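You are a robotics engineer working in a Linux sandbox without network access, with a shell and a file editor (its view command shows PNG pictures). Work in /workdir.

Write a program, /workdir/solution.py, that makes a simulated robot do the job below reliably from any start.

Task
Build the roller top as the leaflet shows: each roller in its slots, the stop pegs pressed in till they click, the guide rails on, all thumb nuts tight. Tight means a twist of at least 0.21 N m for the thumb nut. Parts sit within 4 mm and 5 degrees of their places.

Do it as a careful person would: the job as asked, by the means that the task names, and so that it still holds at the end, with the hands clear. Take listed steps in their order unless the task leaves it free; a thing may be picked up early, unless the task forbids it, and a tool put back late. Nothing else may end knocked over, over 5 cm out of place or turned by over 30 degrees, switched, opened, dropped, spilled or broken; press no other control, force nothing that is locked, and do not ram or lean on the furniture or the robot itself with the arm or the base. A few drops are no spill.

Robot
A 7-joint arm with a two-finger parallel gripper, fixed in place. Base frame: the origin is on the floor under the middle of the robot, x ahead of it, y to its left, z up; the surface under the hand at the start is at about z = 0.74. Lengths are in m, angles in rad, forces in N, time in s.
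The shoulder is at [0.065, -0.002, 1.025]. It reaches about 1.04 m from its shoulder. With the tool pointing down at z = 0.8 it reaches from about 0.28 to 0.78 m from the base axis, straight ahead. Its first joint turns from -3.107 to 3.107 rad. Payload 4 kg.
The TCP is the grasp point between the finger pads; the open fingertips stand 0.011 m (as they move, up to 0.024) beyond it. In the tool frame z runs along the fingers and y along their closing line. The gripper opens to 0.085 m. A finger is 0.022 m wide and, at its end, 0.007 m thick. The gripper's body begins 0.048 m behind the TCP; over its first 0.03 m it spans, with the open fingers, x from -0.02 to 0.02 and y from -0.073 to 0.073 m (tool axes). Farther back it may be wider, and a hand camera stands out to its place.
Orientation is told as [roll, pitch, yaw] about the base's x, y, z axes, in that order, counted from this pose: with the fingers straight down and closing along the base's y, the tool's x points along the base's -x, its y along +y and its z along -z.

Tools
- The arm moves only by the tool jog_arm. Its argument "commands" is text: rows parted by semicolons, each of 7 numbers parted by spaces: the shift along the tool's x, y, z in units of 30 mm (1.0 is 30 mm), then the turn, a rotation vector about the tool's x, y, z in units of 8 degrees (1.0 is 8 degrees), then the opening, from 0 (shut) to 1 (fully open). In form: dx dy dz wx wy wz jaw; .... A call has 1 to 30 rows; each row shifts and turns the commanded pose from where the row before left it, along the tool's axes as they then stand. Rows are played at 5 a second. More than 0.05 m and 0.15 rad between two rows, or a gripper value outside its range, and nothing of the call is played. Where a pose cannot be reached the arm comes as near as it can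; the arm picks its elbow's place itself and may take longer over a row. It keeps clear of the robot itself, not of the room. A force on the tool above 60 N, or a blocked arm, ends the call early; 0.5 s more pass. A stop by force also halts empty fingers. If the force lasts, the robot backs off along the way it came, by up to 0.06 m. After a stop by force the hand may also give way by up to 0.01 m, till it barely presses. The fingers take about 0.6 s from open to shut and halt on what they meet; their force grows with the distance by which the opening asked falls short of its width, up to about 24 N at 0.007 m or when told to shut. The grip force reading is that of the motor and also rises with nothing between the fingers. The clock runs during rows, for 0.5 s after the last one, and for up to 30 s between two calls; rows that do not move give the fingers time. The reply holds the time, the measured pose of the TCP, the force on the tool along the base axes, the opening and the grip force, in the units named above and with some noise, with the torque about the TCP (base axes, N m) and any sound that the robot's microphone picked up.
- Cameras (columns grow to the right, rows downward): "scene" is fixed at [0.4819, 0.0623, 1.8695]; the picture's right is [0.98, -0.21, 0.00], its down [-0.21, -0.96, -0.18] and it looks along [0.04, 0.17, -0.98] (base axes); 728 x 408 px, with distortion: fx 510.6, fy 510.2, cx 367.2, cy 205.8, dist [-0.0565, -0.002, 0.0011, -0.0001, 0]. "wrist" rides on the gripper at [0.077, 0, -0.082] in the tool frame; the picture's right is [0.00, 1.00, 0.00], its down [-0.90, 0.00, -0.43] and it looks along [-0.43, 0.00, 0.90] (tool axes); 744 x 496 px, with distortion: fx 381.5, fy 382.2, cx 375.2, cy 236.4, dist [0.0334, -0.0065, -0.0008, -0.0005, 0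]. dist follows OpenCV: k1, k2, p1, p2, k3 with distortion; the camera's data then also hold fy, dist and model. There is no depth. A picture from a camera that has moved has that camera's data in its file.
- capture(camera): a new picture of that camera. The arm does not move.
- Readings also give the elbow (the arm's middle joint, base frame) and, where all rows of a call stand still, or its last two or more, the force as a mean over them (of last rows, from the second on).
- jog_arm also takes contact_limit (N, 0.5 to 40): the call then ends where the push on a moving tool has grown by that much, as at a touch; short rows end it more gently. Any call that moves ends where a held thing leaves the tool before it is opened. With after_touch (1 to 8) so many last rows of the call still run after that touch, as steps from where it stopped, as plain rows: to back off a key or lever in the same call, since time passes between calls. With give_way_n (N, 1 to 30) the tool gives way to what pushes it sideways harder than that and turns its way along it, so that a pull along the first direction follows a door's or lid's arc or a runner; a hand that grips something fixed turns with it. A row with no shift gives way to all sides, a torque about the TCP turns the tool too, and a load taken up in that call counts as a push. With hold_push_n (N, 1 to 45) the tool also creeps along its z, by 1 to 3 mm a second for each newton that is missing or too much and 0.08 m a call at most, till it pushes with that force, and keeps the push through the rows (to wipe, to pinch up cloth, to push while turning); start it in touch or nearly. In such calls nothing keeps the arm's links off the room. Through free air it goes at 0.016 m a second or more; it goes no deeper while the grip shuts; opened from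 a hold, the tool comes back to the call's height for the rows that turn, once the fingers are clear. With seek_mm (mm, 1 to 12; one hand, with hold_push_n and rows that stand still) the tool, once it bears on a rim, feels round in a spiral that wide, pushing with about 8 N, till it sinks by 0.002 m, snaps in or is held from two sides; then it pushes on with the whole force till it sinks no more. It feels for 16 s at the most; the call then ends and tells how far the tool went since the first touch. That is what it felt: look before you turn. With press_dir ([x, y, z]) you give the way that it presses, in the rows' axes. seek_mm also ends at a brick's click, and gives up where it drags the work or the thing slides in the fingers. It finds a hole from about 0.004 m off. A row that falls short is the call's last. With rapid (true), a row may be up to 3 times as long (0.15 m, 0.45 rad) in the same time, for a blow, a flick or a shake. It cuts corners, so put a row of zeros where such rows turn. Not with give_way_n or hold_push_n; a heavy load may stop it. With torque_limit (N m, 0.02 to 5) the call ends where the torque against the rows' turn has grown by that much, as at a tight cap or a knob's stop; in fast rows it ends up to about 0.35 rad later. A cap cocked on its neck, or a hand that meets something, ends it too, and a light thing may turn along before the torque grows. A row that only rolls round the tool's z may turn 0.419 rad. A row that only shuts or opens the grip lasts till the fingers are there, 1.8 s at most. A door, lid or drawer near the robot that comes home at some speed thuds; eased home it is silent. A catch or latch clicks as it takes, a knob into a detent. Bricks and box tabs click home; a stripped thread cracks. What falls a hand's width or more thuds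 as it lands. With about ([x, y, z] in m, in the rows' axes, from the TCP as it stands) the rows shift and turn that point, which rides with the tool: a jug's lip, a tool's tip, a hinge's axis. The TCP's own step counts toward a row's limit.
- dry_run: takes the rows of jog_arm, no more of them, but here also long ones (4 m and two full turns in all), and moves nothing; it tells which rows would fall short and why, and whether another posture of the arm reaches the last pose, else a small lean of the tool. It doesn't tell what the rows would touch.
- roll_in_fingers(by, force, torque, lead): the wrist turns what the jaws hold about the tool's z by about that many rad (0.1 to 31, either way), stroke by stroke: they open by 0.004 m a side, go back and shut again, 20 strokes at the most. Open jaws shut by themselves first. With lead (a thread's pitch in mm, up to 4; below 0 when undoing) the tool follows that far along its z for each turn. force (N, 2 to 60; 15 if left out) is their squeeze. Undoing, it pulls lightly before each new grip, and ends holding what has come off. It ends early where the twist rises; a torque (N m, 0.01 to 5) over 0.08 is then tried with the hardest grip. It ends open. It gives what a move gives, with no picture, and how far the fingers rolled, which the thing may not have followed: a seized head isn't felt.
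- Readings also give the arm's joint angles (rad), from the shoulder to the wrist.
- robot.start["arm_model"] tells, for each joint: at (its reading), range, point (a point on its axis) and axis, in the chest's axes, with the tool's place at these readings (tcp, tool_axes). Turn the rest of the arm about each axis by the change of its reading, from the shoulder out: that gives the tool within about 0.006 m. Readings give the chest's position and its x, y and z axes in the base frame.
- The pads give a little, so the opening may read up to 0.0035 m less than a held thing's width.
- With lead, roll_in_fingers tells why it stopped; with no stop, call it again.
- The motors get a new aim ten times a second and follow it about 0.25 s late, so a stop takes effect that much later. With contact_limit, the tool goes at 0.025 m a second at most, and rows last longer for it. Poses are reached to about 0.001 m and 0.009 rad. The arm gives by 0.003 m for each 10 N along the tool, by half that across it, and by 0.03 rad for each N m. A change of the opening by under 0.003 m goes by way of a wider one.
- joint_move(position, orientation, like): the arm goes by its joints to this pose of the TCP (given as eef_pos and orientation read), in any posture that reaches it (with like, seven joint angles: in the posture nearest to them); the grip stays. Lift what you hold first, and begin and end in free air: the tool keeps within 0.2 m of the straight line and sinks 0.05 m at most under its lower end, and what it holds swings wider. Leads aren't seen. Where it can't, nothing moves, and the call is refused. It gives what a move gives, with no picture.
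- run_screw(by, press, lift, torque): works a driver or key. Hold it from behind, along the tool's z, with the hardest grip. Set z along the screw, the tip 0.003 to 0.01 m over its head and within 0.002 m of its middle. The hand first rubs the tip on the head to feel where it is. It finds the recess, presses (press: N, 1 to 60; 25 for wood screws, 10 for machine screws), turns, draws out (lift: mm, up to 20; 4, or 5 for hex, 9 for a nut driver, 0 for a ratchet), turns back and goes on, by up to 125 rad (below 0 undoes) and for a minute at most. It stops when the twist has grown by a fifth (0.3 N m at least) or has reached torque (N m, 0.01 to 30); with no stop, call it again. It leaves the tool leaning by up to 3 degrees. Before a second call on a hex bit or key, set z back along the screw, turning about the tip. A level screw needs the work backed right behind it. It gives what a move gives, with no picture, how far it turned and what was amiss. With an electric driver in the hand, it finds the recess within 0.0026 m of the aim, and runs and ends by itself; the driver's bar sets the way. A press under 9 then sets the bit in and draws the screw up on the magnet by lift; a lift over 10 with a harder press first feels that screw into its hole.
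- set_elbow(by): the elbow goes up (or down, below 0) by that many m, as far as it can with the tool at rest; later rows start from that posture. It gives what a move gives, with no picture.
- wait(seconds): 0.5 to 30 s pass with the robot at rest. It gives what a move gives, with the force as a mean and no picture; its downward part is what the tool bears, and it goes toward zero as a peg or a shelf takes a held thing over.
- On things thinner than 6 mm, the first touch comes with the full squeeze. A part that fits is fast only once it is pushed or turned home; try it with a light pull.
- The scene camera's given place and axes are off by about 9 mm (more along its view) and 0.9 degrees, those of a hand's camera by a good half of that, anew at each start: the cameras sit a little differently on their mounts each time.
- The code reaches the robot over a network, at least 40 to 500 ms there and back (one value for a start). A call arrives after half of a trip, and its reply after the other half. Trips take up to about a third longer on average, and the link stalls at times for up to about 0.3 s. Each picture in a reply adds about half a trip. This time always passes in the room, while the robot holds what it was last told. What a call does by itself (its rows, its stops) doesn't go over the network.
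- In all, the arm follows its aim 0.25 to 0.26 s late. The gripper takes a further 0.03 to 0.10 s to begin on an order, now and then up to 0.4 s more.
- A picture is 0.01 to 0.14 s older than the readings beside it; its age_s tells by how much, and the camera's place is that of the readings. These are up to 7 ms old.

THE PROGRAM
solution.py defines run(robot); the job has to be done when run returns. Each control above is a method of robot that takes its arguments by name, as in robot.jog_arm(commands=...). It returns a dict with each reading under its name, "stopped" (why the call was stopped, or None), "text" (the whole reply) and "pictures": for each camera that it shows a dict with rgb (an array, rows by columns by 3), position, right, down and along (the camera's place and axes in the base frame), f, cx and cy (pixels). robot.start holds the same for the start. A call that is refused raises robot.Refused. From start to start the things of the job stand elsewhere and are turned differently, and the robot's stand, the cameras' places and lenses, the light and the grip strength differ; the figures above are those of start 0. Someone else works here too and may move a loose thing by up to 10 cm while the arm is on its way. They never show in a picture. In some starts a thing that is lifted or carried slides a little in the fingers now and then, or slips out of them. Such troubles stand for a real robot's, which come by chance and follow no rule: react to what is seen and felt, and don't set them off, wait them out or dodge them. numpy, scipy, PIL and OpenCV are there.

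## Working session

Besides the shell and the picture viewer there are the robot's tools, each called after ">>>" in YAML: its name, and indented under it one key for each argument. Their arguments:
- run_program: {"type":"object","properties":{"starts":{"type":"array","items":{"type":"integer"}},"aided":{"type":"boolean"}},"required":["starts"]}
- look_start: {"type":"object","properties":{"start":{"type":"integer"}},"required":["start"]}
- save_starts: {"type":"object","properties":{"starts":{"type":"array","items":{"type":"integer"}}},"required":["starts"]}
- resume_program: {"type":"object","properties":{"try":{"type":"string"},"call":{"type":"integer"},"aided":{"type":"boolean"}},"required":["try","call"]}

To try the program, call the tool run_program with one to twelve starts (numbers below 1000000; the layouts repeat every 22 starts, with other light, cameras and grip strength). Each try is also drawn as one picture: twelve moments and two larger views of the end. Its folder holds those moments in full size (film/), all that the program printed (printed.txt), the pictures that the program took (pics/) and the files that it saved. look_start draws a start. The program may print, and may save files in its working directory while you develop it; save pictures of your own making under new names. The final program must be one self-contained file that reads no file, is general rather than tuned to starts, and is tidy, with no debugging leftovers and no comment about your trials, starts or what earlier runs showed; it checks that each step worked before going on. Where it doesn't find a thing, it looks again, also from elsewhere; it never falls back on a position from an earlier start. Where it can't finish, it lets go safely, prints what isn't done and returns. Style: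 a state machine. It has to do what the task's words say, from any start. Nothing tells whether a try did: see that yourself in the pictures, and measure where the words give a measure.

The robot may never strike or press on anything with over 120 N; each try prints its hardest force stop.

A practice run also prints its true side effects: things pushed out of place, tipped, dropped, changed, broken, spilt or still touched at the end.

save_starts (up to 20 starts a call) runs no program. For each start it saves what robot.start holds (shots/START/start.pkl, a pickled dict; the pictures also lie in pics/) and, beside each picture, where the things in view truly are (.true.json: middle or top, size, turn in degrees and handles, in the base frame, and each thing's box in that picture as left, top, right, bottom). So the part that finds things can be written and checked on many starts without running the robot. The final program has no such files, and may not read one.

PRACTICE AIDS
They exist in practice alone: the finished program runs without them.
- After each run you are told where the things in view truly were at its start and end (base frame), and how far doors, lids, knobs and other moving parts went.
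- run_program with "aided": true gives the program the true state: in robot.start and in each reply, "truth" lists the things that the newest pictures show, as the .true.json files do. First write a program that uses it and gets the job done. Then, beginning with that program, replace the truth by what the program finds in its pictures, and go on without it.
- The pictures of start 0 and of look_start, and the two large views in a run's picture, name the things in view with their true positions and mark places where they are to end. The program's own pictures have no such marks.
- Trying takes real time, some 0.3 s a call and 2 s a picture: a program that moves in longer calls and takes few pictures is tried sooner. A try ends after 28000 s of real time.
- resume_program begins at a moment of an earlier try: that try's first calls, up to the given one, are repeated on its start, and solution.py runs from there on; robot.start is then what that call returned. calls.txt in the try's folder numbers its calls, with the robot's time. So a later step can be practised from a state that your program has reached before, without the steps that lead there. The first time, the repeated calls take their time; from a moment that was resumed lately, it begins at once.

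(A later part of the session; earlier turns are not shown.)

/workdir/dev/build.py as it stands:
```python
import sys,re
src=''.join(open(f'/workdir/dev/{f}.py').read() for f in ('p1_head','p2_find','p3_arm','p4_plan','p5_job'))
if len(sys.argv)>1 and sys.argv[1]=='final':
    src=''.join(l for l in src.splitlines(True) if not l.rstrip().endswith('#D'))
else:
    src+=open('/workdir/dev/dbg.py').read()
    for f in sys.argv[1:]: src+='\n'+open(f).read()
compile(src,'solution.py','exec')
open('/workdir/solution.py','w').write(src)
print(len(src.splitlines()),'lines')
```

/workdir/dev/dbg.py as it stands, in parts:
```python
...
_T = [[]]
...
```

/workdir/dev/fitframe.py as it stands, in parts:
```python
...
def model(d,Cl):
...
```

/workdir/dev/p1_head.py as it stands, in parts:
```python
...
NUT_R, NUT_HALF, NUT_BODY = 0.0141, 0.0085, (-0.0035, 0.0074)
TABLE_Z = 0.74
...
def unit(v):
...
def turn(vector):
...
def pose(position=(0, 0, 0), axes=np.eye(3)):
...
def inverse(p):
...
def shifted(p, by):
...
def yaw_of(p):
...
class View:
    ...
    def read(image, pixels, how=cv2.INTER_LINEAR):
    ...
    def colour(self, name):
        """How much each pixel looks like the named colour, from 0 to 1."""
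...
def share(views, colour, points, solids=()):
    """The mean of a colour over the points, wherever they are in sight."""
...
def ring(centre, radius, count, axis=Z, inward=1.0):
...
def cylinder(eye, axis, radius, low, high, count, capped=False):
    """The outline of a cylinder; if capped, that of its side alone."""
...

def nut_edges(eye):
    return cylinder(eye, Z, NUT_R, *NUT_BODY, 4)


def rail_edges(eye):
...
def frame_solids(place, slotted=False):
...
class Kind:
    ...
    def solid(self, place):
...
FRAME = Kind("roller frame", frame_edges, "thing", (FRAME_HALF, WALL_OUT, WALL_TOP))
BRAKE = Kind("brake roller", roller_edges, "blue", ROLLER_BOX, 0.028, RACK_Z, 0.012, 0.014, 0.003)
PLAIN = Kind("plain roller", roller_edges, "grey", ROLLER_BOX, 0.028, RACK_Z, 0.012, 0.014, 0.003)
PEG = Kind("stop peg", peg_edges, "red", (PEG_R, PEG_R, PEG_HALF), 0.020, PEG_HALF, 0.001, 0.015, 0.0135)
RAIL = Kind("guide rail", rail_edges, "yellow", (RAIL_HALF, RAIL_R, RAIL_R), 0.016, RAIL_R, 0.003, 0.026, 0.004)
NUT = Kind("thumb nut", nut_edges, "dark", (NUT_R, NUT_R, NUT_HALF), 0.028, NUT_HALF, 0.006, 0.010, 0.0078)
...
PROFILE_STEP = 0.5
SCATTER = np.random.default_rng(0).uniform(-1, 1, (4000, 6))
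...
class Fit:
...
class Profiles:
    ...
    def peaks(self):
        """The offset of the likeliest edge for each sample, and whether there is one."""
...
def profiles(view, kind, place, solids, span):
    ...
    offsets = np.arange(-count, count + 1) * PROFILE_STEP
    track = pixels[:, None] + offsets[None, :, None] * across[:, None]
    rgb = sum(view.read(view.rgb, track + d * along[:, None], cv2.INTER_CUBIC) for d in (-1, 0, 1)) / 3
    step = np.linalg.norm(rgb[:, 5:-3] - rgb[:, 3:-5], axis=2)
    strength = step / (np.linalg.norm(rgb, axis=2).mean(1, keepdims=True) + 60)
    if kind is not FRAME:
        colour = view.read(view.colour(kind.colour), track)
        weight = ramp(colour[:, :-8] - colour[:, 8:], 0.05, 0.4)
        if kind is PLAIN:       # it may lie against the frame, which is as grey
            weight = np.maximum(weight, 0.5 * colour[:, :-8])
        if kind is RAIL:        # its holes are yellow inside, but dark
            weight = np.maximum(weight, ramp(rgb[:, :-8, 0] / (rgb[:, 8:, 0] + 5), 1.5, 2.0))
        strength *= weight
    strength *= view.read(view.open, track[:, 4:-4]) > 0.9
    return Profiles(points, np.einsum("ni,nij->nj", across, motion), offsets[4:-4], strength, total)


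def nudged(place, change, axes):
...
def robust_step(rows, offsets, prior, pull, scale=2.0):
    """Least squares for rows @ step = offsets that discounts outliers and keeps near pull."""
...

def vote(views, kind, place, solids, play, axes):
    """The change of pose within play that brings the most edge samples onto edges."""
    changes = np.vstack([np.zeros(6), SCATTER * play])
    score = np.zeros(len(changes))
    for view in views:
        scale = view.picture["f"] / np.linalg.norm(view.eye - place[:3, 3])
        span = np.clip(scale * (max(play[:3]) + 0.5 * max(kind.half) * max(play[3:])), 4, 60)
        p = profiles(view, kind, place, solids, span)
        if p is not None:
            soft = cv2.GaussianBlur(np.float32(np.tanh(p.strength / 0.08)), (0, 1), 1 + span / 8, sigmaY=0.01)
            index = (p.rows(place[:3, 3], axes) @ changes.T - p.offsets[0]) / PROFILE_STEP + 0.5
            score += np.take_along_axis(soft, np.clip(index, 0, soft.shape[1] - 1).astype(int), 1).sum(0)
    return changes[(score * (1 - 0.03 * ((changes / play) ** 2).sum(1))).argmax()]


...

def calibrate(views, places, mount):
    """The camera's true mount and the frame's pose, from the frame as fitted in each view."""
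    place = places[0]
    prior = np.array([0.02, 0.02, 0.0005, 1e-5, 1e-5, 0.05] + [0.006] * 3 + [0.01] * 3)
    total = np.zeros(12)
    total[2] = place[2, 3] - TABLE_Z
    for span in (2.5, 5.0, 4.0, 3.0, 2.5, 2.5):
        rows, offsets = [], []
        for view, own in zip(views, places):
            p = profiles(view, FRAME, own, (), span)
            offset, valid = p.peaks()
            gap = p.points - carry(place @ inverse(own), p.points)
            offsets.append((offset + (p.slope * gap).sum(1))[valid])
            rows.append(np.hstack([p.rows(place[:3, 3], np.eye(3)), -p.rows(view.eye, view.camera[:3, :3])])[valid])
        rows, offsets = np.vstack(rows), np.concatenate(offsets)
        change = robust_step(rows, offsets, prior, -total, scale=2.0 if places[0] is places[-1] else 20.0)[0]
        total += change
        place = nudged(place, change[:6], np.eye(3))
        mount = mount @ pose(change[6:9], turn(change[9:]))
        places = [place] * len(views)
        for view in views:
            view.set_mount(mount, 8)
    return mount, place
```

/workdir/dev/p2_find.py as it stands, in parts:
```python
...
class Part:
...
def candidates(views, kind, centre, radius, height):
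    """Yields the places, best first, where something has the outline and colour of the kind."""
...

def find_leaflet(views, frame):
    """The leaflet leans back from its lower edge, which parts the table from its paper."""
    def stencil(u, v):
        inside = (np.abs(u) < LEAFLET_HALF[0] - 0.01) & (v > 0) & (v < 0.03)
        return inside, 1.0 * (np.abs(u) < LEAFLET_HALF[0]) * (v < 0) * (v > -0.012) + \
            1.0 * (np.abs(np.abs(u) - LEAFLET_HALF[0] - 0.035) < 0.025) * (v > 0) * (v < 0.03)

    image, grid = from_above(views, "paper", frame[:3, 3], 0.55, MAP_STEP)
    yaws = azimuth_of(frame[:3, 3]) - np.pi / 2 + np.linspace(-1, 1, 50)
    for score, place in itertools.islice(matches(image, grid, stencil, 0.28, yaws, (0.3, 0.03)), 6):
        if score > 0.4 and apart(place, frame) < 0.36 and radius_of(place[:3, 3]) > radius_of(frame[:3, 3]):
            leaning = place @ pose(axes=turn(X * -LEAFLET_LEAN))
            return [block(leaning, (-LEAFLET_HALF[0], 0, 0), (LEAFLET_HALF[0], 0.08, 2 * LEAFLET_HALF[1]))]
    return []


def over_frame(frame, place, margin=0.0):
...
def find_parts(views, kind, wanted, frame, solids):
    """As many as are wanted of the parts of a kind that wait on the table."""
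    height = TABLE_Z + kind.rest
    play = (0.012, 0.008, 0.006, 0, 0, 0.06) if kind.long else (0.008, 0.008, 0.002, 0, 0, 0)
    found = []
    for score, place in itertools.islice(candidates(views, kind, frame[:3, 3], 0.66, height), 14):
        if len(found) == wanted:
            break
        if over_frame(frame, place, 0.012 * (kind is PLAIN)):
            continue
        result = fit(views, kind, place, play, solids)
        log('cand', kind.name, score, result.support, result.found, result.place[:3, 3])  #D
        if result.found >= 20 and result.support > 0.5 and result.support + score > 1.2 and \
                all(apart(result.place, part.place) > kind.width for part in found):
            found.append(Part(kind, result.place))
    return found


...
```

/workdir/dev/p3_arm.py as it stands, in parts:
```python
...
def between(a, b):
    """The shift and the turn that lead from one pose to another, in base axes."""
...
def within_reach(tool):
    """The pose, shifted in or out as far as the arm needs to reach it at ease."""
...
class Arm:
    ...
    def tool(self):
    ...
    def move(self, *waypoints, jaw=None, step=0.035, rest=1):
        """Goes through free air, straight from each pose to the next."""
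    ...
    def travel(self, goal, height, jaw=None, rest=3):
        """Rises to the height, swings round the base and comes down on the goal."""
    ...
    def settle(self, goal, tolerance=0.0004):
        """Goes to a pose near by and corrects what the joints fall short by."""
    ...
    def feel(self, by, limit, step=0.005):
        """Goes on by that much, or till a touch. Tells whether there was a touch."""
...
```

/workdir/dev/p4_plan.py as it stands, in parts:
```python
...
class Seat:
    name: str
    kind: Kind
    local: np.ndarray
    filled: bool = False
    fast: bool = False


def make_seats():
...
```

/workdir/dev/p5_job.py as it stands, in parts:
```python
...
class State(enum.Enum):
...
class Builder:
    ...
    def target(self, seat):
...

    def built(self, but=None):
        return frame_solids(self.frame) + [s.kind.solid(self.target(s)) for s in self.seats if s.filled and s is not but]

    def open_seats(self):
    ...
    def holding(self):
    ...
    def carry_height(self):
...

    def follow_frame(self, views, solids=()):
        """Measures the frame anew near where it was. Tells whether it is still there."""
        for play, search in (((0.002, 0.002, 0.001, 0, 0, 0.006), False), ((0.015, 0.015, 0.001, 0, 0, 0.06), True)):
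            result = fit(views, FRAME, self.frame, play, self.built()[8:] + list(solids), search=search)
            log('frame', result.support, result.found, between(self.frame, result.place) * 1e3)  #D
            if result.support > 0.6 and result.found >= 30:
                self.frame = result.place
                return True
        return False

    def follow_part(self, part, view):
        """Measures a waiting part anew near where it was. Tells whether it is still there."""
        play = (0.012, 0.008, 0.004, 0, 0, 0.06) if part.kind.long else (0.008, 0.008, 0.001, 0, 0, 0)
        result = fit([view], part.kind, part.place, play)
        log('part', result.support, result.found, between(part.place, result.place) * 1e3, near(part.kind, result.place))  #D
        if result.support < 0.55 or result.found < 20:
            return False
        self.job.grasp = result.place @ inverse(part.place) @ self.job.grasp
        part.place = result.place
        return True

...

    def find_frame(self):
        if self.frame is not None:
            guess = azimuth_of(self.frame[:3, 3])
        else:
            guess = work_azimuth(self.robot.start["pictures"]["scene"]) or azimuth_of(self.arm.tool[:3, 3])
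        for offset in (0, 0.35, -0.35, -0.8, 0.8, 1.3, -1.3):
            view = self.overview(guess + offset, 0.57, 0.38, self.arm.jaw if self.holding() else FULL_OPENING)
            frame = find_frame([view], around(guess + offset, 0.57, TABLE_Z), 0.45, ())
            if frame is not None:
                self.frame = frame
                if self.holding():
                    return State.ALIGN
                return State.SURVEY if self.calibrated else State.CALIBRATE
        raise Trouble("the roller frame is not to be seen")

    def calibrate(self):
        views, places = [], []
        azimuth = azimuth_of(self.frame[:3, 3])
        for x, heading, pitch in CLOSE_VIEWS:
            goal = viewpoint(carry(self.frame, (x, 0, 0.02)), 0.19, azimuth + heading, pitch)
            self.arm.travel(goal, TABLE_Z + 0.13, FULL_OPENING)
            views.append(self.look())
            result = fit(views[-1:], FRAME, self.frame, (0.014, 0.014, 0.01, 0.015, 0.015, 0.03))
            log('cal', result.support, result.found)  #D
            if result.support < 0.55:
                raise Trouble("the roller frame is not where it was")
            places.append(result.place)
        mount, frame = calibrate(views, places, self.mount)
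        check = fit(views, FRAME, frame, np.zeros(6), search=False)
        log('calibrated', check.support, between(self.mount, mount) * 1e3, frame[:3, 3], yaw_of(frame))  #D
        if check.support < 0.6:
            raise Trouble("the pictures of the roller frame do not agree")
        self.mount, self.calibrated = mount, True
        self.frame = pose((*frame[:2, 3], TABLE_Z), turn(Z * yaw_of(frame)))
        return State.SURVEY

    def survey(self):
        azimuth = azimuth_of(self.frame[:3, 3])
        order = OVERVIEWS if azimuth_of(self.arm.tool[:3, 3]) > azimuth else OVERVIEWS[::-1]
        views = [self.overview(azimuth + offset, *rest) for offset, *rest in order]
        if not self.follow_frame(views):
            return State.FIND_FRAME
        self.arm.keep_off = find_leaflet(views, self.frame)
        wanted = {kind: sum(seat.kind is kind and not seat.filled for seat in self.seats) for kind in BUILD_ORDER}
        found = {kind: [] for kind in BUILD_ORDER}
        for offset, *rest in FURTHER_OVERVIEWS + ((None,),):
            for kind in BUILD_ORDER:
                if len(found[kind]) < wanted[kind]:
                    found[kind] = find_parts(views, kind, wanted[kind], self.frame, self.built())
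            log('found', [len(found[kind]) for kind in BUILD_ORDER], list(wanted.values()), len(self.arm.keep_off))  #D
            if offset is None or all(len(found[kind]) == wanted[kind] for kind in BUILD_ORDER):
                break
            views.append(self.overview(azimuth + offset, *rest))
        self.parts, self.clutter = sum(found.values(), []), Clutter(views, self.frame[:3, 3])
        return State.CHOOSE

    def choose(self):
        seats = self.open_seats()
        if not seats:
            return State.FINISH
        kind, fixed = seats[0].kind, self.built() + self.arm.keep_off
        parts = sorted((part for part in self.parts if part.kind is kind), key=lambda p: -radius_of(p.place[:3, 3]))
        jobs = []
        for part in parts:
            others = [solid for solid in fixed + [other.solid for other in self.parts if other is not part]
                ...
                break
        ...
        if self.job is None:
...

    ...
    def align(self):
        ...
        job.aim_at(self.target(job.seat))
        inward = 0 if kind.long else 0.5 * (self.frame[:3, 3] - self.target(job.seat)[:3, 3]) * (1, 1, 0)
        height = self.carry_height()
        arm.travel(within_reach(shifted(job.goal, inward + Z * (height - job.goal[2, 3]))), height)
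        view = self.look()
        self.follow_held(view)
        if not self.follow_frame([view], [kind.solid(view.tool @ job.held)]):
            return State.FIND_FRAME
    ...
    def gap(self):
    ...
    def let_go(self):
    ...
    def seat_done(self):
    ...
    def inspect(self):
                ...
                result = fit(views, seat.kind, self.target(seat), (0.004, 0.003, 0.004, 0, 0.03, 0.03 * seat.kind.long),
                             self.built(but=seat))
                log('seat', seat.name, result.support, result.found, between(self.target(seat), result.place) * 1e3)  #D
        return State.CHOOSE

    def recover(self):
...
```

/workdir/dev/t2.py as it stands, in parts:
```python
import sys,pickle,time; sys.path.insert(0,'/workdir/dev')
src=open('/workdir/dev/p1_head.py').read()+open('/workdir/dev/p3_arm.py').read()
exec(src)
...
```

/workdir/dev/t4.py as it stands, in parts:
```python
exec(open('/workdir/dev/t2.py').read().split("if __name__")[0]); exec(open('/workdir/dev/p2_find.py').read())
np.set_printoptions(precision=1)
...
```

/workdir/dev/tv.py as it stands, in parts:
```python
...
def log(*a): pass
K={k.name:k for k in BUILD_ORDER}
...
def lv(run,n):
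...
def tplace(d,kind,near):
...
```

View /workdir/dev/v/a.png

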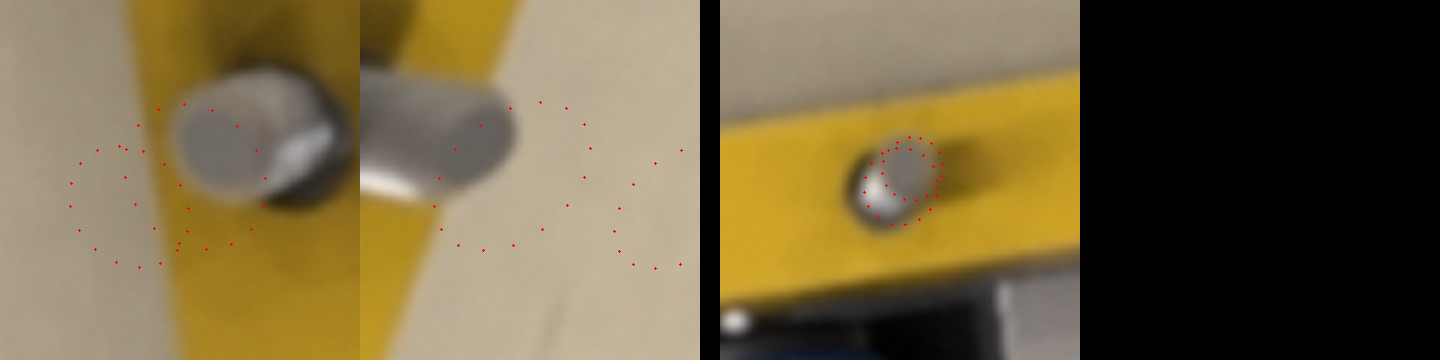

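```bash
cd /workdir && python3 - <<'EOF'
p='/workdir/dev/p1_head.py'; s=open(p).read()
s=s.replace('''def nut_edges(eye):
    return cylinder(eye, Z, NUT_R, *NUT_BODY, 4)
''','''def nut_edges(eye):
    top = ring(NUT_BODY[1] * Z, NUT_R, 40)
    return np.vstack([cylinder(eye, Z, NUT_R, *NUT_BODY, 4), top[(unit(eye - top[:, :3]) * top[:, 6:]).sum(1) < -0.2]])
''')
s=s.replace('''        if kind is PLAIN:       # it may lie against the frame, which is as grey
            weight = np.maximum(weight, 0.5 * colour[:, :-8])
''','''        if kind is PLAIN:       # it may lie against the frame, which is as grey
            weight = np.maximum(weight, 0.5 * colour[:, :-8])
        if kind is NUT:         # its top may shine grey, and the frame's floor is as dark
            weight = np.maximum(weight, 0.7 * np.maximum(colour, view.read(view.colour("grey"), track))[:, :-8])
''')
a=s.index('def vote('); b=s.index('def calibrate(')
s=s[:a]+'''def all_profiles(view, kind, place, solids, span, built):
    """The profiles of a model and of the parts built into it, which are given as (kind, local pose)."""
    bodies = [k.solid(place @ local) for k, local in built]
    taken = [profiles(view, kind, place, [*solids, *bodies], span)]
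    for (k, local), own in zip(built, bodies):
        others = [body for body in bodies if body is not own]
        taken.append(profiles(view, k, place @ local, [*solids, *others, *frame_solids(place)], span))
    return [p for p in taken if p is not None]


def vote(views, kind, place, solids, play, axes, built):
    """The change of pose within play that brings the most edge samples onto edges."""
    changes = np.vstack([np.zeros(6), SCATTER * play])
    score = np.zeros(len(changes))
    for view in views:
        scale = view.picture["f"] / np.linalg.norm(view.eye - place[:3, 3])
        span = np.clip(scale * (max(play[:3]) + 0.5 * max(kind.half) * max(play[3:])), 4, 60)
        for p in all_profiles(view, kind, place, solids, span, built):
            soft = cv2.GaussianBlur(np.float32(np.tanh(p.strength / 0.08)), (0, 1), 1 + span / 8, sigmaY=0.01)
            index = (p.rows(place[:3, 3], axes) @ changes.T - p.offsets[0]) / PROFILE_STEP + 0.5
            score += np.take_along_axis(soft, np.clip(index, 0, soft.shape[1] - 1).astype(int), 1).sum(0)
    return changes[(score * (1 - 0.03 * ((changes / play) ** 2).sum(1))).argmax()]


def fit(views, kind, guess, play, solids=(), axes=None, search=True, built=()):
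    """Fits a model. play bounds the shifts along and the turns about the given axes."""
    axes = guess[:3, :3] if axes is None else axes
    play = np.maximum(play, 1e-6)
    place, total = guess, np.zeros(6)
    if search:
        for part in (1.0, 0.35):
            change = vote(views, kind, place, solids, play * part, axes, built)
            place, total = nudged(place, change, axes), total + change
    for span in (4.0, 3.0, 2.5):
        taken = [p for view in views for p in all_profiles(view, kind, place, solids, span, built)]
        if not taken:
            return Fit(guess)
        rows = np.vstack([p.rows(place[:3, 3], axes) for p in taken])
        offsets, valid = (np.concatenate(part) for part in zip(*(p.peaks() for p in taken)))
        change, spread = robust_step(rows[valid], offsets[valid], play / 2, -total)
        place, total = nudged(place, change, axes), total + change
    good = valid & (np.abs(offsets - rows @ change) < (1.6 if kind is NUT else 1.1))
    return Fit(place, good.mean(), int(good.sum()), len(good) / sum(p.total for p in taken), spread)


'''+s[b:]
open(p,'w').write(s)

p='/workdir/dev/p2_find.py'; s=open(p).read()
a=s.index('def find_frame('); b=s.index('def find_leaflet(')
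s=s[:a]+'''def on_table(frame):
    return pose((*frame[:2, 3], TABLE_Z), turn(Z * yaw_of(frame)))


def find_frame(views, centre, radius, solids, built):
    for _, place in itertools.islice(candidates(views, FRAME, centre, radius, TABLE_Z + 0.015), 4):
        fits = [fit(views, FRAME, on_table(place) @ pose(axes=turn(Z * half_turn)), (0.02, 0.02, 0.006, 0, 0, 0.08),
                    solids, built=built) for half_turn in (0, np.pi)]
        best = max(fits, key=lambda f: f.support)
        log('frame?', [(f.support, f.found) for f in fits])  #D
        if best.support > 0.55 and best.found > 80:
            return on_table(best.place)
    return None


'''+s[b:]
s=s.replace('''        if over_frame(frame, place, 0.012 * (kind is PLAIN)):
''','''        if over_frame(frame, place, 0.012 * (kind is PLAIN)) or not share(views, kind.colour, place[None, :3, 3], solids):
''')
open(p,'w').write(s)

p='/workdir/dev/p5_job.py'; s=open(p).read()
s=s.replace('''    def built(self, but=None):
        return frame_solids(self.frame) + [s.kind.solid(self.target(s)) for s in self.seats if s.filled and s is not but]
''','''    def built(self):
        return [(seat.kind, seat.local) for seat in self.seats if seat.filled]

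    def fixtures(self, but=None):
        """The frame, what is built into it and the leaflet, as solids."""
        parts = [seat.kind.solid(self.target(seat)) for seat in self.seats if seat.filled and seat is not but]
        return frame_solids(self.frame) + parts + self.arm.keep_off

    def load(self):
        return [self.job.part.kind.solid(self.arm.tool @ self.job.held)] if self.holding() else []
''')
s=s.replace('''    def follow_frame(self, views, solids=()):''','''    def follow_frame(self, views):''')
s=s.replace('''((0.002, 0.002, 0.001, 0, 0, 0.006), False), ((0.015, 0.015, 0.001, 0, 0, 0.06), True)''','''((0.002, 0.002, 0, 0, 0, 0.006), False), ((0.015, 0.015, 0, 0, 0, 0.06), True)''')
s=s.replace('''self.frame, play, self.built()[8:] + list(solids), search=search)''','''self.frame, play, self.load(), search=search, built=self.built())''')
s=s.replace('''                self.frame = result.place
                return True''','''                self.frame = on_table(result.place)
                return True''')
s=s.replace("if result.support < 0.55 or result.found < 20:","if result.support < 0.35 or result.found < 20:")
s=s.replace("TABLE_Z), 0.45, ())","TABLE_Z), 0.45, self.load(), self.built())")
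s=s.replace('''        self.mount, self.calibrated = mount, True
        self.frame = pose((*frame[:2, 3], TABLE_Z), turn(Z * yaw_of(frame)))
''','''        self.mount, self.frame, self.calibrated = mount, on_table(frame), True
''')
s=s.replace("wanted[kind], self.frame, self.built())","wanted[kind], self.frame, self.fixtures())")
s=s.replace("kind, fixed = seats[0].kind, self.built() + self.arm.keep_off","kind, fixed = seats[0].kind, self.fixtures()")
s=s.replace("self.follow_frame([view], [kind.solid(view.tool @ job.held)])","self.follow_frame([view])")
s=s.replace("self.built(but=seat))","self.fixtures(but=seat))")
s=s.replace('''        inward = 0 if kind.long else 0.5 * (self.frame[:3, 3] - self.target(job.seat)[:3, 3]) * (1, 1, 0)
        height = self.carry_height()
        arm.travel(within_reach(shifted(job.goal, inward + Z * (height - job.goal[2, 3]))), height)
''','''        aside = 0 if kind.long else -0.04 * unit(job.goal[:3, 0] * (1, 1, 0))
        height = self.carry_height()
        arm.travel(within_reach(shifted(job.goal, aside + Z * (height - job.goal[2, 3]))), height)
''')
open(p,'w').write(s)
EOF
cat > /tmp/t.py <<'EOF'
exec(open('/workdir/dev/tv.py').read().split("if __name__")[0])
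seats=make_seats()
F0=lv('012_start7',56)[1]['frame']
for n in (57,58,60,61,62,64,69,70,71,79):
    v,d=lv('012_start7',n); built=[(s.kind,s.local) for s,f in zip(seats,d['filled']) if f]
    load=[K[d['kind']].solid(v.tool@d['held'])] if v.opening<.03 else []
    t=time.time(); r=fit([v],FRAME,F0,(.002,.002,0,0,0,.006),load,search=False,built=built); t1=time.time()
    w=fit([v],FRAME,F0@pose((.008,-.006,0)),(.015,.015,0,0,0,.06),load,built=built)
    print(n,len(built),round(r.support,2),r.found,between(F0,r.place)*1e3,round(w.support,2),between(F0,w.place)*1e3,round(t1-t,2),round(time.time()-t1,2))
v,d=lv('012_start7',79)
for play in ((0.003, 0.001, 0.001, 0.01, 0.02, 0.015),(0.015, 0.002, 0.010, 0.02, 0.2, 0.03)):
    r=fit([v],NUT,v.tool@d['held'],play,axes=v.tool[:3,:3],search=play[0]>.01); print(r.support,r.found,(tplace(d,NUT,r.place)-r.place)[:3,3]*1e3,r.spread*1e3)
EOF
python3 /tmp/t.py
```

```text
57 9 0.66 269 [ 0.44  0.49  0.    0.   -0.    4.39] 0.67 [ 0.44  0.49  0.   -0.   -0.    5.12] 0.29 0.43
58 10 0.54 148 [0.43 0.34 0.   0.   0.   1.65] 0.54 [0.09 0.21 0.   0.   0.   5.32] 0.27 0.45
60 10 0.57 204 [-0.32 -0.13  0.    0.   -0.    0.33] 0.57 [-0.34 -0.14  0.    0.    0.    0.55] 0.29 0.43
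61 10 0.88 693 [-0.65  0.09  0.    0.    0.    2.16] 0.88 [-0.66  0.08  0.   -0.   -0.    2.35] 0.29 0.6
62 10 0.5 214 [-0.1   0.41  0.    0.    0.    0.82] 0.5 [-0.1   0.41  0.    0.    0.    0.86] 0.3 0.48
64 10 0.53 202 [-0.21 -0.04  0.    0.   -0.   -1.52] 0.54 [-0.2  -0.03  0.    0.    0.   -1.74] 0.29 0.45
69 11 0.62 655 [-0.07  0.39  0.    0.    0.    1.25] 0.62 [-0.08  0.39  0.    0.    0.    1.28] 0.35 0.75
70 11 0.72 802 [-0.1   0.08 -0.    0.    0.   -0.8 ] 0.72 [-0.11  0.08 -0.    0.    0.   -0.75] 0.37 1.1
71 11 0.88 1079 [-0.59  0.67  0.    0.   -0.    1.6 ] 0.88 [-0.6   0.67  0.   -0.   -0.    1.73] 0.36 0.88
79 11 0.61 336 [ 0.11  0.13  0.   -0.    0.   -0.78] 0.62 [ 0.12  0.14  0.    0.    0.   -0.87] 0.33 0.59
0.4864864864864865 18 [0.01 0.35 0.49] [0.42 0.2  0.42 4.96 9.57 7.5 ]
0.6756756756756757 25 [ 0.72 -0.35  0.51] [ 1.14  0.24  1.26  9.11 16.05 14.96]
```

```bash
cd /workdir && python3 - <<'EOF'
p='/workdir/dev/p4_plan.py'; s=open(p).read()
s=s.replace('''    local: np.ndarray
    filled: bool = False
    fast: bool = False
''','''    local: np.ndarray           # where its part belongs, on the frame
    filled: bool = False
    fast: bool = False
    sits: np.ndarray = None     # where its part has been seen to sit
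''')
open(p,'w').write(s)
p='/workdir/dev/p5_job.py'; s=open(p).read()
s=s.replace('''    def built(self):
        return [(seat.kind, seat.local) for seat in self.seats if seat.filled]

''','')
s=s.replace('''        for play, search in (((0.002''','''        built = [(seat.kind, seat.sits) for seat in self.seats if seat.sits is not None]
        solids = [seat.kind.solid(self.target(seat)) for seat in self.seats if seat.filled and seat.sits is None]
        for play, search in (((0.002''')
s=s.replace("self.frame, play, self.load(), search=search, built=self.built())","self.frame, play, solids + self.load(), search=search, built=built)")
s=s.replace("if result.support > 0.6 and result.found >= 30:","if result.support > 0.5 and result.found >= 30:")
s=s.replace('''        for offset in (0, 0.35, -0.35''','''        built = [(seat.kind, seat.local) for seat in self.seats if seat.filled]
        for offset in (0, 0.35, -0.35''')
s=s.replace("self.load(), self.built())","self.load(), built)")
s=s.replace('''between(self.target(seat), result.place) * 1e3)  #D
''','''between(self.target(seat), result.place) * 1e3)  #D
                seat.sits = inverse(self.frame) @ result.place
''')
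open(p,'w').write(s)
EOF
cat > dev/x_probe.py <<'EOF'
class Probe(Builder):
    def __init__(self, robot):
        super().__init__(robot)
        self.seats = [s for s in self.seats if s.kind in (RAIL, NUT)]
        self.n = 0
    def survey(self):
        r = super().survey()
        self.parts += [Part(k, pose(t['centre'], turn(Z*np.radians(t['yaw']+90*k.long)))) for t in _T[0] for k in (BRAKE, PLAIN, PEG) if t['name'] == k.name]
        return r
    def place(self):
        arm, job, kind = self.arm, self.job, self.job.part.kind
        first = not any(s.filled for s in self.seats if s.kind is kind)
        offs = [(0, 0)]
        if first: offs = [(0,0),(.8,0),(-.8,0),(1.6,0),(-1.6,0),(0,1.6),(0,-1.6),(0,0)] if kind is RAIL else [(1.5,0),(-1.5,0),(0,1.5),(0,-1.5),(2.5,0),(-2.5,0),(0,2.5),(0,-2.5),(0,0)]
        arm.move(within_reach(shifted(job.goal, Z * (self.carry_height() - job.goal[2, 3]))), shifted(job.goal, Z * (kind.entry + 0.015)), step=0.025, rest=0)
        for o in offs:
            goal = shifted(job.goal, self.target(job.seat)[:3, :2] @ o * 0.001)
            arm.settle(shifted(goal, Z * (kind.entry + 0.004)))
            out = []
            for lim in (4, 8, 12):
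                t = arm.feel(-Z * (self.gap() + 0.006), lim, 0.002)
                out.append(self.gap() * 1e3)
                if self.gap() < kind.home or self.gap() > kind.entry - .002: break
            log('PROBE', kind.name, o, out, between(goal, arm.tool) * 1e3)
            if o is not offs[-1]:
                arm.move(shifted(arm.aim, Z * (kind.entry + .004 - self.gap())), step=.008)
        self.let_go(); job.seat.filled = True
        return State.SCREW if kind is NUT else self.seat_done()
    def tighten(self):
        global TIGHTEN_TO
        self.n += 1
        TIGHTEN_TO = (0.25, 0.35, 0.5, 0.9)[self.n - 1]
        try: return super().tighten()
        except Trouble:
            self.arm.move(self.arm.aim @ pose(-0.035 * Z), step=0.012, rest=0)
            return self.seat_done()
def run(robot):
    Probe(robot).run()
EOF
python3 dev/build.py dev/x_probe.py
```

```text
1492 lines
```

>>> run_program:
  starts: [7,45,0]
  aided: true

```text
start 7: the program ran to its end; ended at 1440 s after 1126 calls; force stops 0; side effects: none; picture: runs/013_start7/film.png
truly, at the start (base frame, m): roller frame middle [0.481, 0.283, 0.77], turned -47.0 degrees; plain roller middle [0.194, 0.627, 0.76], turned -60.0 degrees; plain roller middle [0.254, 0.523, 0.76], turned -60.0 degrees; plain roller middle [0.67, 0.152, 0.76], turned -46.0 degrees; brake roller middle [0.284, 0.471, 0.76], turned -60.0 degrees; plain roller middle [0.754, 0.066, 0.76], turned -46.0 degrees; plain roller middle [0.224, 0.575, 0.76], turned -60.0 degrees; brake roller middle [0.712, 0.109, 0.76], turned -46.0 degrees; guide rail middle [0.332, 0.166, 0.748], turned 132.0 degrees; guide rail middle [0.37, 0.19, 0.748], turned -45.0 degrees; thumb nut middle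 [0.074, 0.486, 0.748], turned -78.0 degrees; thumb nut middle [0.193, 0.373, 0.748], turned 87.0 degrees; thumb nut middle [0.112, 0.431, 0.748], turned 47.0 degrees; thumb nut middle [0.197, 0.225, 0.748], turned -26.0 degrees; stop peg middle [0.698, -0.101, 0.765], turned -20.0 degrees; stop peg middle [0.62, 0.043, 0.765], turned 45.0 degrees
truly, at the end (base frame, m): roller frame middle [0.482, 0.283, 0.77], turned -47.0 degrees; plain roller middle [0.194, 0.627, 0.76], turned -60.0 degrees; plain roller middle [0.254, 0.523, 0.76], turned -60.0 degrees; plain roller middle [0.67, 0.152, 0.76], turned -46.0 degrees; brake roller middle [0.284, 0.471, 0.76], turned -60.0 degrees; plain roller middle [0.754, 0.066, 0.76], turned -46.0 degrees; plain roller middle [0.224, 0.575, 0.76], turned -60.0 degrees; brake roller middle [0.712, 0.109, 0.76], turned -46.0 degrees; guide rail middle [0.429, 0.234, 0.782], turned 133.0 degrees; guide rail middle [0.535, 0.333, 0.782], turned -47.0 degrees; thumb nut middle [0.571, 0.189, 0.76], turned -106.0 degrees; thumb nut middle [0.545, 0.188, 0.755], turned -141.0 degrees; thumb nut middle [0.448, 0.426, 0.798], turned -26.0 degrees; thumb nut middle [0.341, 0.328, 0.798], turned -94.0 degrees; stop peg middle [0.698, -0.101, 0.765], turned -20.0 degrees; stop peg middle [0.62, 0.043, 0.765], turned 45.0 degrees
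PLACE: the arm did not get there
SCREW: the thumb nut is not on its stud
SCREW: the thumb nut is not on its stud
CHOOSE: no thumb nut is found within reach
CHOOSE: no thumb nut is found within reach
Not done: the thumb nut for the front left stud, the thumb nut for the front right stud

start 45: the program ran to its end; ended at 2677 s after 1916 calls; force stops 0; side effects: none; picture: runs/013_start45/film.png
truly, at the start (base frame, m): roller frame middle [0.461, -0.448, 0.77], turned -132.0 degrees; plain roller middle [0.77, -0.147, 0.76], turned -133.0 degrees; plain roller middle [0.688, -0.234, 0.76], turned -133.0 degrees; plain roller middle [0.244, -0.595, 0.76], turned -124.0 degrees; brake roller middle [0.647, -0.278, 0.76], turned -133.0 degrees; plain roller middle [0.177, -0.694, 0.76], turned -124.0 degrees; plain roller middle [0.729, -0.191, 0.76], turned -133.0 degrees; brake roller middle [0.21, -0.645, 0.76], turned -124.0 degrees; guide rail middle [0.324, -0.296, 0.748], turned -135.0 degrees; guide rail middle [0.356, -0.345, 0.748], turned -134.0 degrees; thumb nut middle [0.499, -0.176, 0.748], turned 100.0 degrees; thumb nut middle [0.626, -0.07, 0.748], turned -105.0 degrees; thumb nut middle [0.504, -0.053, 0.748], turned -28.0 degrees; thumb nut middle [0.583, -0.17, 0.748], turned 73.0 degrees; stop peg middle [0.147, -0.434, 0.765], turned 43.0 degrees; stop peg middle [0.307, -0.748, 0.765], turned -31.0 degrees
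truly, at the end (base frame, m): roller frame middle [0.461, -0.448, 0.77], turned -133.0 degrees; plain roller middle [0.77, -0.147, 0.76], turned -133.0 degrees; plain roller middle [0.688, -0.234, 0.76], turned -133.0 degrees; plain roller middle [0.244, -0.595, 0.76], turned -124.0 degrees; brake roller middle [0.647, -0.278, 0.76], turned -133.0 degrees; plain roller middle [0.177, -0.694, 0.76], turned -124.0 degrees; plain roller middle [0.729, -0.191, 0.76], turned -133.0 degrees; brake roller middle [0.21, -0.645, 0.76], turned -124.0 degrees; guide rail middle [0.514, -0.497, 0.782], turned -132.0 degrees; guide rail middle [0.406, -0.399, 0.782], turned -133.0 degrees; thumb nut middle [0.321, -0.493, 0.798], turned 18.0 degrees; thumb nut middle [0.427, -0.591, 0.798], turned 162.0 degrees; thumb nut middle [0.494, -0.304, 0.798], turned -95.0 degrees; thumb nut middle [0.601, -0.402, 0.798], turned 18.0 degrees; stop peg middle [0.147, -0.434, 0.765], turned 43.0 degrees; stop peg middle [0.307, -0.748, 0.765], turned -31.0 degrees
The roller top is built.

start 0: the program ran to its end; ended at 2556 s after 1777 calls; force stops 0; side effects: none; picture: runs/013_start0/film.png
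truly, at the start (base frame, m): roller frame middle [0.637, 0.32, 0.77], turned -38.0 degrees; plain roller middle [0.317, 0.574, 0.76], turned -45.0 degrees; plain roller middle [0.402, 0.489, 0.76], turned -45.0 degrees; plain roller middle [0.814, 0.149, 0.76], turned -29.0 degrees; brake roller middle [0.444, 0.446, 0.76], turned -45.0 degrees; plain roller middle [0.919, 0.091, 0.76], turned -29.0 degrees; plain roller middle [0.36, 0.531, 0.76], turned -45.0 degrees; brake roller middle [0.867, 0.12, 0.76], turned -29.0 degrees; guide rail middle [0.506, 0.128, 0.748], turned -43.0 degrees; guide rail middle [0.549, 0.169, 0.748], turned -44.0 degrees; thumb nut middle [0.234, 0.454, 0.748], turned 50.0 degrees; thumb nut middle [0.266, 0.598, 0.748], turned 110.0 degrees; thumb nut middle [0.274, 0.401, 0.748], turned 167.0 degrees; thumb nut middle [0.172, 0.414, 0.748], turned 137.0 degrees; stop peg middle [0.452, 0.107, 0.765], turned 168.0 degrees; stop peg middle [0.78, -0.03, 0.765], turned 2.0 degrees
truly, at the end (base frame, m): roller frame middle [0.636, 0.318, 0.77], turned -38.0 degrees; plain roller middle [0.317, 0.574, 0.76], turned -45.0 degrees; plain roller middle [0.402, 0.489, 0.76], turned -45.0 degrees; plain roller middle [0.814, 0.149, 0.76], turned -29.0 degrees; brake roller middle [0.444, 0.446, 0.76], turned -45.0 degrees; plain roller middle [0.919, 0.091, 0.76], turned -29.0 degrees; plain roller middle [0.36, 0.531, 0.76], turned -45.0 degrees; brake roller middle [0.867, 0.12, 0.76], turned -29.0 degrees; guide rail middle [0.68, 0.375, 0.782], turned -38.0 degrees; guide rail middle [0.591, 0.26, 0.782], turned -38.0 degrees; thumb nut middle [0.693, 0.182, 0.798], turned -40.0 degrees; thumb nut middle [0.781, 0.297, 0.798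], turned 123.0 degrees; thumb nut middle [0.49, 0.339, 0.798], turned 108.0 degrees; thumb nut middle [0.579, 0.453, 0.798], turned 64.0 degrees; stop peg middle [0.452, 0.107, 0.765], turned 168.0 degrees; stop peg middle [0.78, -0.03, 0.765], turned 2.0 degrees
SCREW: the thumb nut is not on its stud
CHOOSE: no thumb nut is found within reach
TIGHTEN: row 1 steps farther than a row can; nothing moved
CHOOSE: no thumb nut is found within reach
CHOOSE: no thumb nut is found within reach
Not done: the thumb nut for the front left stud
```

```bash
cd /workdir; for s in 7 45 0; do echo; grep -E "PROBE|TROUBLE|crack" runs/013_start$s/log.txt | cut -c1-150; done; python3 - <<'EOF'
import re
for s in (7,45,0):
    cur=None
    for l in open(f'/workdir/runs/013_start{s}/log.txt'):
        w=l.split()
        if '== SCREW' in l: print('\n',s,'SCREW',end=' ')
        if '== TIGHTEN' in l: print('\n   TIGHTEN',end=' ');n=0
        if w[1:2]==['stroke']: print(w[2][:4]+('' if w[3]=='True' else '!'),end=' ')
        if w[1:2]==['twist']:
            n+=1
            if n<26: print('%.2f'%float(w[2]),end=' ')
EOF
```

```text
  97.4 PROBE guide rail (0 0) (13.74 12.44 12.03) [-0.1246 -0.1369 12.29 -3.56 -3.57 -1.95]
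 113.4 PROBE guide rail (0.8 0) (13.04 12.25 5.78) [0.1277 -0.5538 4.79 10.53 16.49 -1.88]
 123.3 PROBE guide rail (-0.8 0) (13.88 12.72 12.22) [0.0232 -0.1199 12.89 -12.12 -6.14 0.0471]
 138.2 PROBE guide rail (1.60 0) (13.38 12.38 12.38) [-0.7201 0.0293 12.79 -7.11 -4.17 0.0526]
 154.7 PROBE guide rail (-1.60 0) (13.19 12.78 12.68) [0.371 -0.903 12.89 -3.51 -2.16 -1.95]
 166.6 PROBE guide rail (0 1.60) (25.48) [0.5093 -0.3324 25.79 -4.28 -4.26 2.05]
 182.1 PROBE guide rail (0 -1.60) (12.84 -1.62) [0.7415 0.8587 -1.31 -5.66 -2.79 -3.95]
 194.2 PROBE guide rail (0 0) (25.53) [0.2754 1.16 25.69 -0.0356 -4.39 3.03]
 224.1 PROBE guide rail (0 0) (5.18 -1.77) [0.8157 0.3797 -1.06 -13.21 -5.73 3.92]
 260.4 TROUBLE the arm did not get there
 276.6 PROBE thumb nut (1.50 0) (3.34) [2.61 -2.63 3.34 -0.6826 -7.51 -2.17]
 289.4 PROBE thumb nut (-1.50 0) (-6.26) [-0.7358 0.2835 -6.26 1.73 1.62 6.86]
 296.0 PROBE thumb nut (0 1.50) (-7.16) [-0.3562 -0.2518 -7.16 3.10 0.1529 -2.16]
 303.6 PROBE thumb nut (0 -1.50) (-5.46) [-0.0711 -0.4962 -5.46 3.78 -0.5765 -2.17]
 312.3 PROBE thumb nut (2.50 0) (-5.86) [-0.7766 0.3969 -5.86 3.06 -1.26 -2.17]
 325.1 PROBE thumb nut (-2.50 0) (-6.46) [-0.5507 -0.5449 -6.46 -0.4544 -0.4415 2.86]
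 338.0 PROBE thumb nut (0 2.50) (-5.46) [-0.5845 0.5631 -5.46 -0.4544 -0.4415 2.86]
 343.2 PROBE thumb nut (0 -2.50) (-5.86) [-0.9427 0.889 -5.86 -0.4544 -0.4415 2.86]
 356.2 PROBE thumb nut (0 0) (-5.16) [-0.8636 -0.324 -5.16 -0.4544 -0.4415 2.86]
 379.4 TROUBLE the thumb nut is not on its stud
 449.8 PROBE thumb nut (0 0) (10.48) [-0.9084 0.503 10.47 1.71 -0.1241 2.56]
 747.0 PROBE thumb nut (0 0) (12.77) [0.0135 -0.2232 12.77 -2.67 0.2066 0.1326]
 762.2 TROUBLE the thumb nut is not on its stud
 831.3 PROBE thumb nut (0 0) (6.24) [0.2445 0.5839 6.24 1.91 0.8853 -3.56]
1419.1 TROUBLE no thumb nut is found within reach
1436.8 TROUBLE no thumb nut is found within reach

  81.0 PROBE guide rail (0 0) (-0.2788) [0.4842 -0.3372 -0.263 -0.254 0.1689 -3.09]
  91.7 PROBE guide rail (0.8 0) (12.52 -0.08377) [0.6238 -0.1466 0.037 -0.3873 2.99 -3.08]
 105.9 PROBE guide rail (-0.8 0) (13.62 13.62 13.72) [0.3446 -0.3278 13.84 -0.3933 2.99 0.9162]
 117.5 PROBE guide rail (1.60 0) (13.87 13.77 13.82) [0.6635 0.144 13.84 -1.60 -1.31 -2.09]
 137.2 PROBE guide rail (-1.60 0) (13.87 13.87 13.87) [-0.2951 -0.7184 13.84 -0.8593 -1.98 -2.09]
 151.2 PROBE guide rail (0 1.60) (26.22) [-0.297 -0.158 26.34 1.62 5.22 -0.0804]
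 171.1 PROBE guide rail (0 -1.60) (6.05 5.75 5.70) [0.9654 -0.6165 5.24 6.43 -5.86 5.91]
 190.0 PROBE guide rail (0 0) (5.59 -1.22) [0.2842 0.4628 -0.363 -9.43 13.87 1.89]
 238.7 PROBE guide rail (0 0) (5.01 4.90 -1.99) [0.2071 -0.3214 -1.31 -10.67 6.96 -0.6415]
 290.2 PROBE thumb nut (1.50 0) (10.92) [0.7408 -0.2576 10.92 -3.28 0.092 -7.11]
 298.8 PROBE thumb nut (-1.50 0) (5.82) [-0.7877 -0.8678 5.82 -3.28 0.0789 0.8856]
 306.3 PROBE thumb nut (0 1.50) (10.82) [0.0214 -0.2484 10.82 -3.28 0.0757 2.89]
 312.3 PROBE thumb nut (0 -1.50) (5.72) [0.7316 -0.6769 5.72 -1.74 -2.68 -2.12]
 326.1 PROBE thumb nut (2.50 0) (10.82) [0.0169 -0.2208 10.82 1.89 -4.64 -2.12]
 330.6 PROBE thumb nut (-2.50 0) (10.82) [-0.2639 -0.0046 10.82 1.45 5.25 -2.09]
 344.2 PROBE thumb nut (0 2.50) (10.82) [0.0847 0.4277 10.82 2.18 4.57 -2.09]
 358.0 PROBE thumb nut (0 -2.50) (9.52) [1.17 -0.8531 9.52 -0.5808 3.04 -0.1014]
 365.3 PROBE thumb nut (0 0) (5.72) [-0.0735 0.1373 5.72 -0.5777 3.04 -2.10]
 991.6 PROBE thumb nut (0 0) (4.83) [-0.2954 -0.4155 4.83 3.84 -1.03 4.34]
1565.4 PROBE thumb nut (0 0) (5.36) [0.3585 -0.0294 5.36 -0.2647 0.2727 -0.741]
2136.3 PROBE thumb nut (0 0) (4.49) [-0.3289 -0.2064 4.49 -0.8066 0.3364 -1.62]

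  90.8 PROBE guide rail (0 0) (13.61 13.30 9.17) [0.157 0.1053 8.89 5.04 2.90 0.1858]
  97.0 PROBE guide rail (0.8 0) (-0.1172) [-0.4716 0.1002 -0.6077 9.87 4.19 -0.8374]
 115.5 PROBE guide rail (-0.8 0) (13.57 -0.4259) [0.2857 -0.6895 -0.7077 3.46 4.13 1.19]
 124.7 PROBE guide rail (1.60 0) (-0.7306) [-0.4002 0.195 -0.9077 2.23 2.56 1.19]
 131.2 PROBE guide rail (-1.60 0) (25.00) [0.4143 -0.8843 25.19 -3.66 -1.72 3.19]
 144.5 PROBE guide rail (0 1.60) (26.57) [0.0674 0.1481 26.49 -0.5778 2.22 1.20]
 157.4 PROBE guide rail (0 -1.60) (5.28 -1.46) [0.3467 0.1626 -0.9077 -4.83 -9.70 1.20]
 169.2 PROBE guide rail (0 0) (-1.05) [-0.043 0.1053 -0.8077 -2.70 -3.74 1.20]
 201.1 PROBE guide rail (0 0) (0.2194) [-0.2238 -0.0038 0.146 0.581 -2.22 1.37]
 247.5 PROBE thumb nut (1.50 0) (6.93) [-0.0773 0.5482 6.94 -1.06 -1.41 -0.0444]
 252.0 PROBE thumb nut (-1.50 0) (11.93) [-0.1198 -0.2071 11.94 -1.06 -1.41 -0.0444]
 260.2 PROBE thumb nut (0 1.50) (11.83) [-0.0262 0.0418 11.84 -1.06 -1.41 0.9556]
 266.0 PROBE thumb nut (0 -1.50) (6.73) [0.8291 0.3993 6.74 -1.06 -1.41 -0.0444]
 273.0 PROBE thumb nut (2.50 0) (12.13) [-0.1631 0.4666 12.14 -1.06 -1.41 -0.0444]
 284.9 PROBE thumb nut (-2.50 0) (12.03) [0.466 -0.3256 12.04 -1.06 -1.41 0.9556]
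 297.1 PROBE thumb nut (0 2.50) (11.93) [0.0554 0.256 11.94 -1.06 -1.41 1.96]
 310.6 PROBE thumb nut (0 -2.50) (11.03) [-0.1524 0.2851 11.04 -1.06 -1.41 1.96]
 314.9 PROBE thumb nut (0 0) (11.94) [0.5015 -0.1795 11.94 -0.1554 2.98 -3.03]
 326.8 TROUBLE the thumb nut is not on its stud
 388.5 PROBE thumb nut (0 0) (12.50) [1.36 0.7961 12.50 0.4493 -5.73 0.8911]
1111.0 PROBE thumb nut (0 0) (5.29) [-0.4995 -0.1474 5.29 -3.30 -0.8846 1.16]
1679.3 PROBE thumb nut (0 0) (6.23) [-0.0433 -0.1573 6.23 4.73 -1.41 -1.41]
2212.8 TROUBLE no thumb nut is found within reach
2269.9 PROBE thumb nut (0 0) (5.08) [0.2581 0.1834 5.08 -1.38 -1.96 2.39]
2518.1 TROUBLE row 1 steps farther than a row can; nothing moved
2536.1 TROUBLE no thumb nut is found within reach
2552.5 TROUBLE no thumb nut is found within reach

 7 SCREW 4.01 
 7 SCREW 4.00 8.01 12.0 16.0 20.0 24.0 28.0 32.0 36.0 37.8! 
   TIGHTEN 0.11 0.13 0.21 0.16 0.12 0.10 0.17 0.23 0.30 0.36 0.31 0.30 0.35 0.39 0.39 0.39 0.44 0.28 0.18 0.43 0.49 0.40 
 7 SCREW 
 7 SCREW 4.01 8.02 12.0 16.0 20.0 24.0 28.0 32.0 36.0 37.7! 
   TIGHTEN 0.03 0.17 -0.02 0.07 0.23 0.02 0.13 0.28 0.18 0.23 0.29 0.27 0.36 0.28 0.30 0.23 0.31 0.29 0.36 0.28 0.32 0.35 0.34 0.36 0.43 
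 45 SCREW 4.00 8.00 12.0 16.0 20.0 24.0 28.0 32.0 36.0 37.7! 
   TIGHTEN 0.02 0.14 0.17 0.08 0.20 0.18 0.15 0.12 0.12 0.12 0.21 0.21 0.32 0.19 0.26 0.20 0.21 0.16 0.29 0.36 0.29 0.14 0.20 0.22 0.29 
 45 SCREW 4.00 8.00 12.0 16.0 20.0 24.0 28.0 32.0 36.0 37.9! 
   TIGHTEN 0.10 0.15 0.22 0.17 0.19 0.19 0.20 0.24 0.14 0.25 0.26 0.30 0.31 0.23 0.28 0.20 0.17 0.14 0.13 0.09 0.14 0.15 0.09 0.05 -0.00 
 45 SCREW 4.01 8.01 12.0 16.0 20.0 24.0 28.0 32.0 36.0 37.7! 
   TIGHTEN 0.10 0.11 0.14 0.12 0.16 0.15 0.11 0.10 0.15 0.19 0.12 0.09 0.16 0.23 0.16 0.20 0.27 0.28 0.28 0.27 0.16 0.25 0.34 0.24 0.31 
 45 SCREW 4.00 8.01 12.0 16.0 20.0 24.0 28.0 32.0 36.0 37.8! 
   TIGHTEN 0.06 0.03 0.12 0.12 0.13 0.14 0.25 0.23 0.18 0.22 0.17 0.17 0.14 0.07 0.24 0.20 0.23 0.29 0.06 0.25 0.17 0.25 0.30 0.20 0.30 
 0 SCREW 
 0 SCREW 4.00 8.01 12.0 16.0 20.0 24.0 28.0 32.0 36.0 37.7! 
   TIGHTEN 0.07 0.06 0.07 0.07 0.17 0.18 0.03 0.08 0.13 0.14 0.13 0.18 0.21 0.20 0.21 0.17 0.17 0.21 0.20 0.27 0.11 0.28 0.25 0.29 0.27 
 0 SCREW 4.00 8.01 12.0 16.0 20.0 24.0 28.0 32.0 36.0 38.1! 
   TIGHTEN 0.08 0.15 0.16 0.19 0.18 0.22 0.26 0.25 0.22 0.26 0.14 0.20 0.18 0.12 0.12 0.12 0.07 0.16 0.14 0.22 0.12 0.08 0.13 0.16 0.19 
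 0 SCREW 4.00 8.00 12.0 16.0 20.0 24.0 28.0 32.0 36.0 37.8! 
   TIGHTEN 0.05 0.05 0.10 0.12 0.20 0.18 0.15 0.25 0.28 0.27 0.17 0.19 0.14 0.17 0.16 0.08 0.08 0.06 0.16 0.21 0.06 0.17 0.11 0.25 0.17 
 0 SCREW 4.01 8.02 12.0 16.0 20.0 24.0 28.0 32.0 36.0 38.7! 
   TIGHTEN 0.04 0.06 0.08 0.10 0.11 0.10 0.09 0.07 0.14 0.11 0.11 0.15 0.14 0.20 0.11 0.19 0.13 0.06 0.14 0.16 
```

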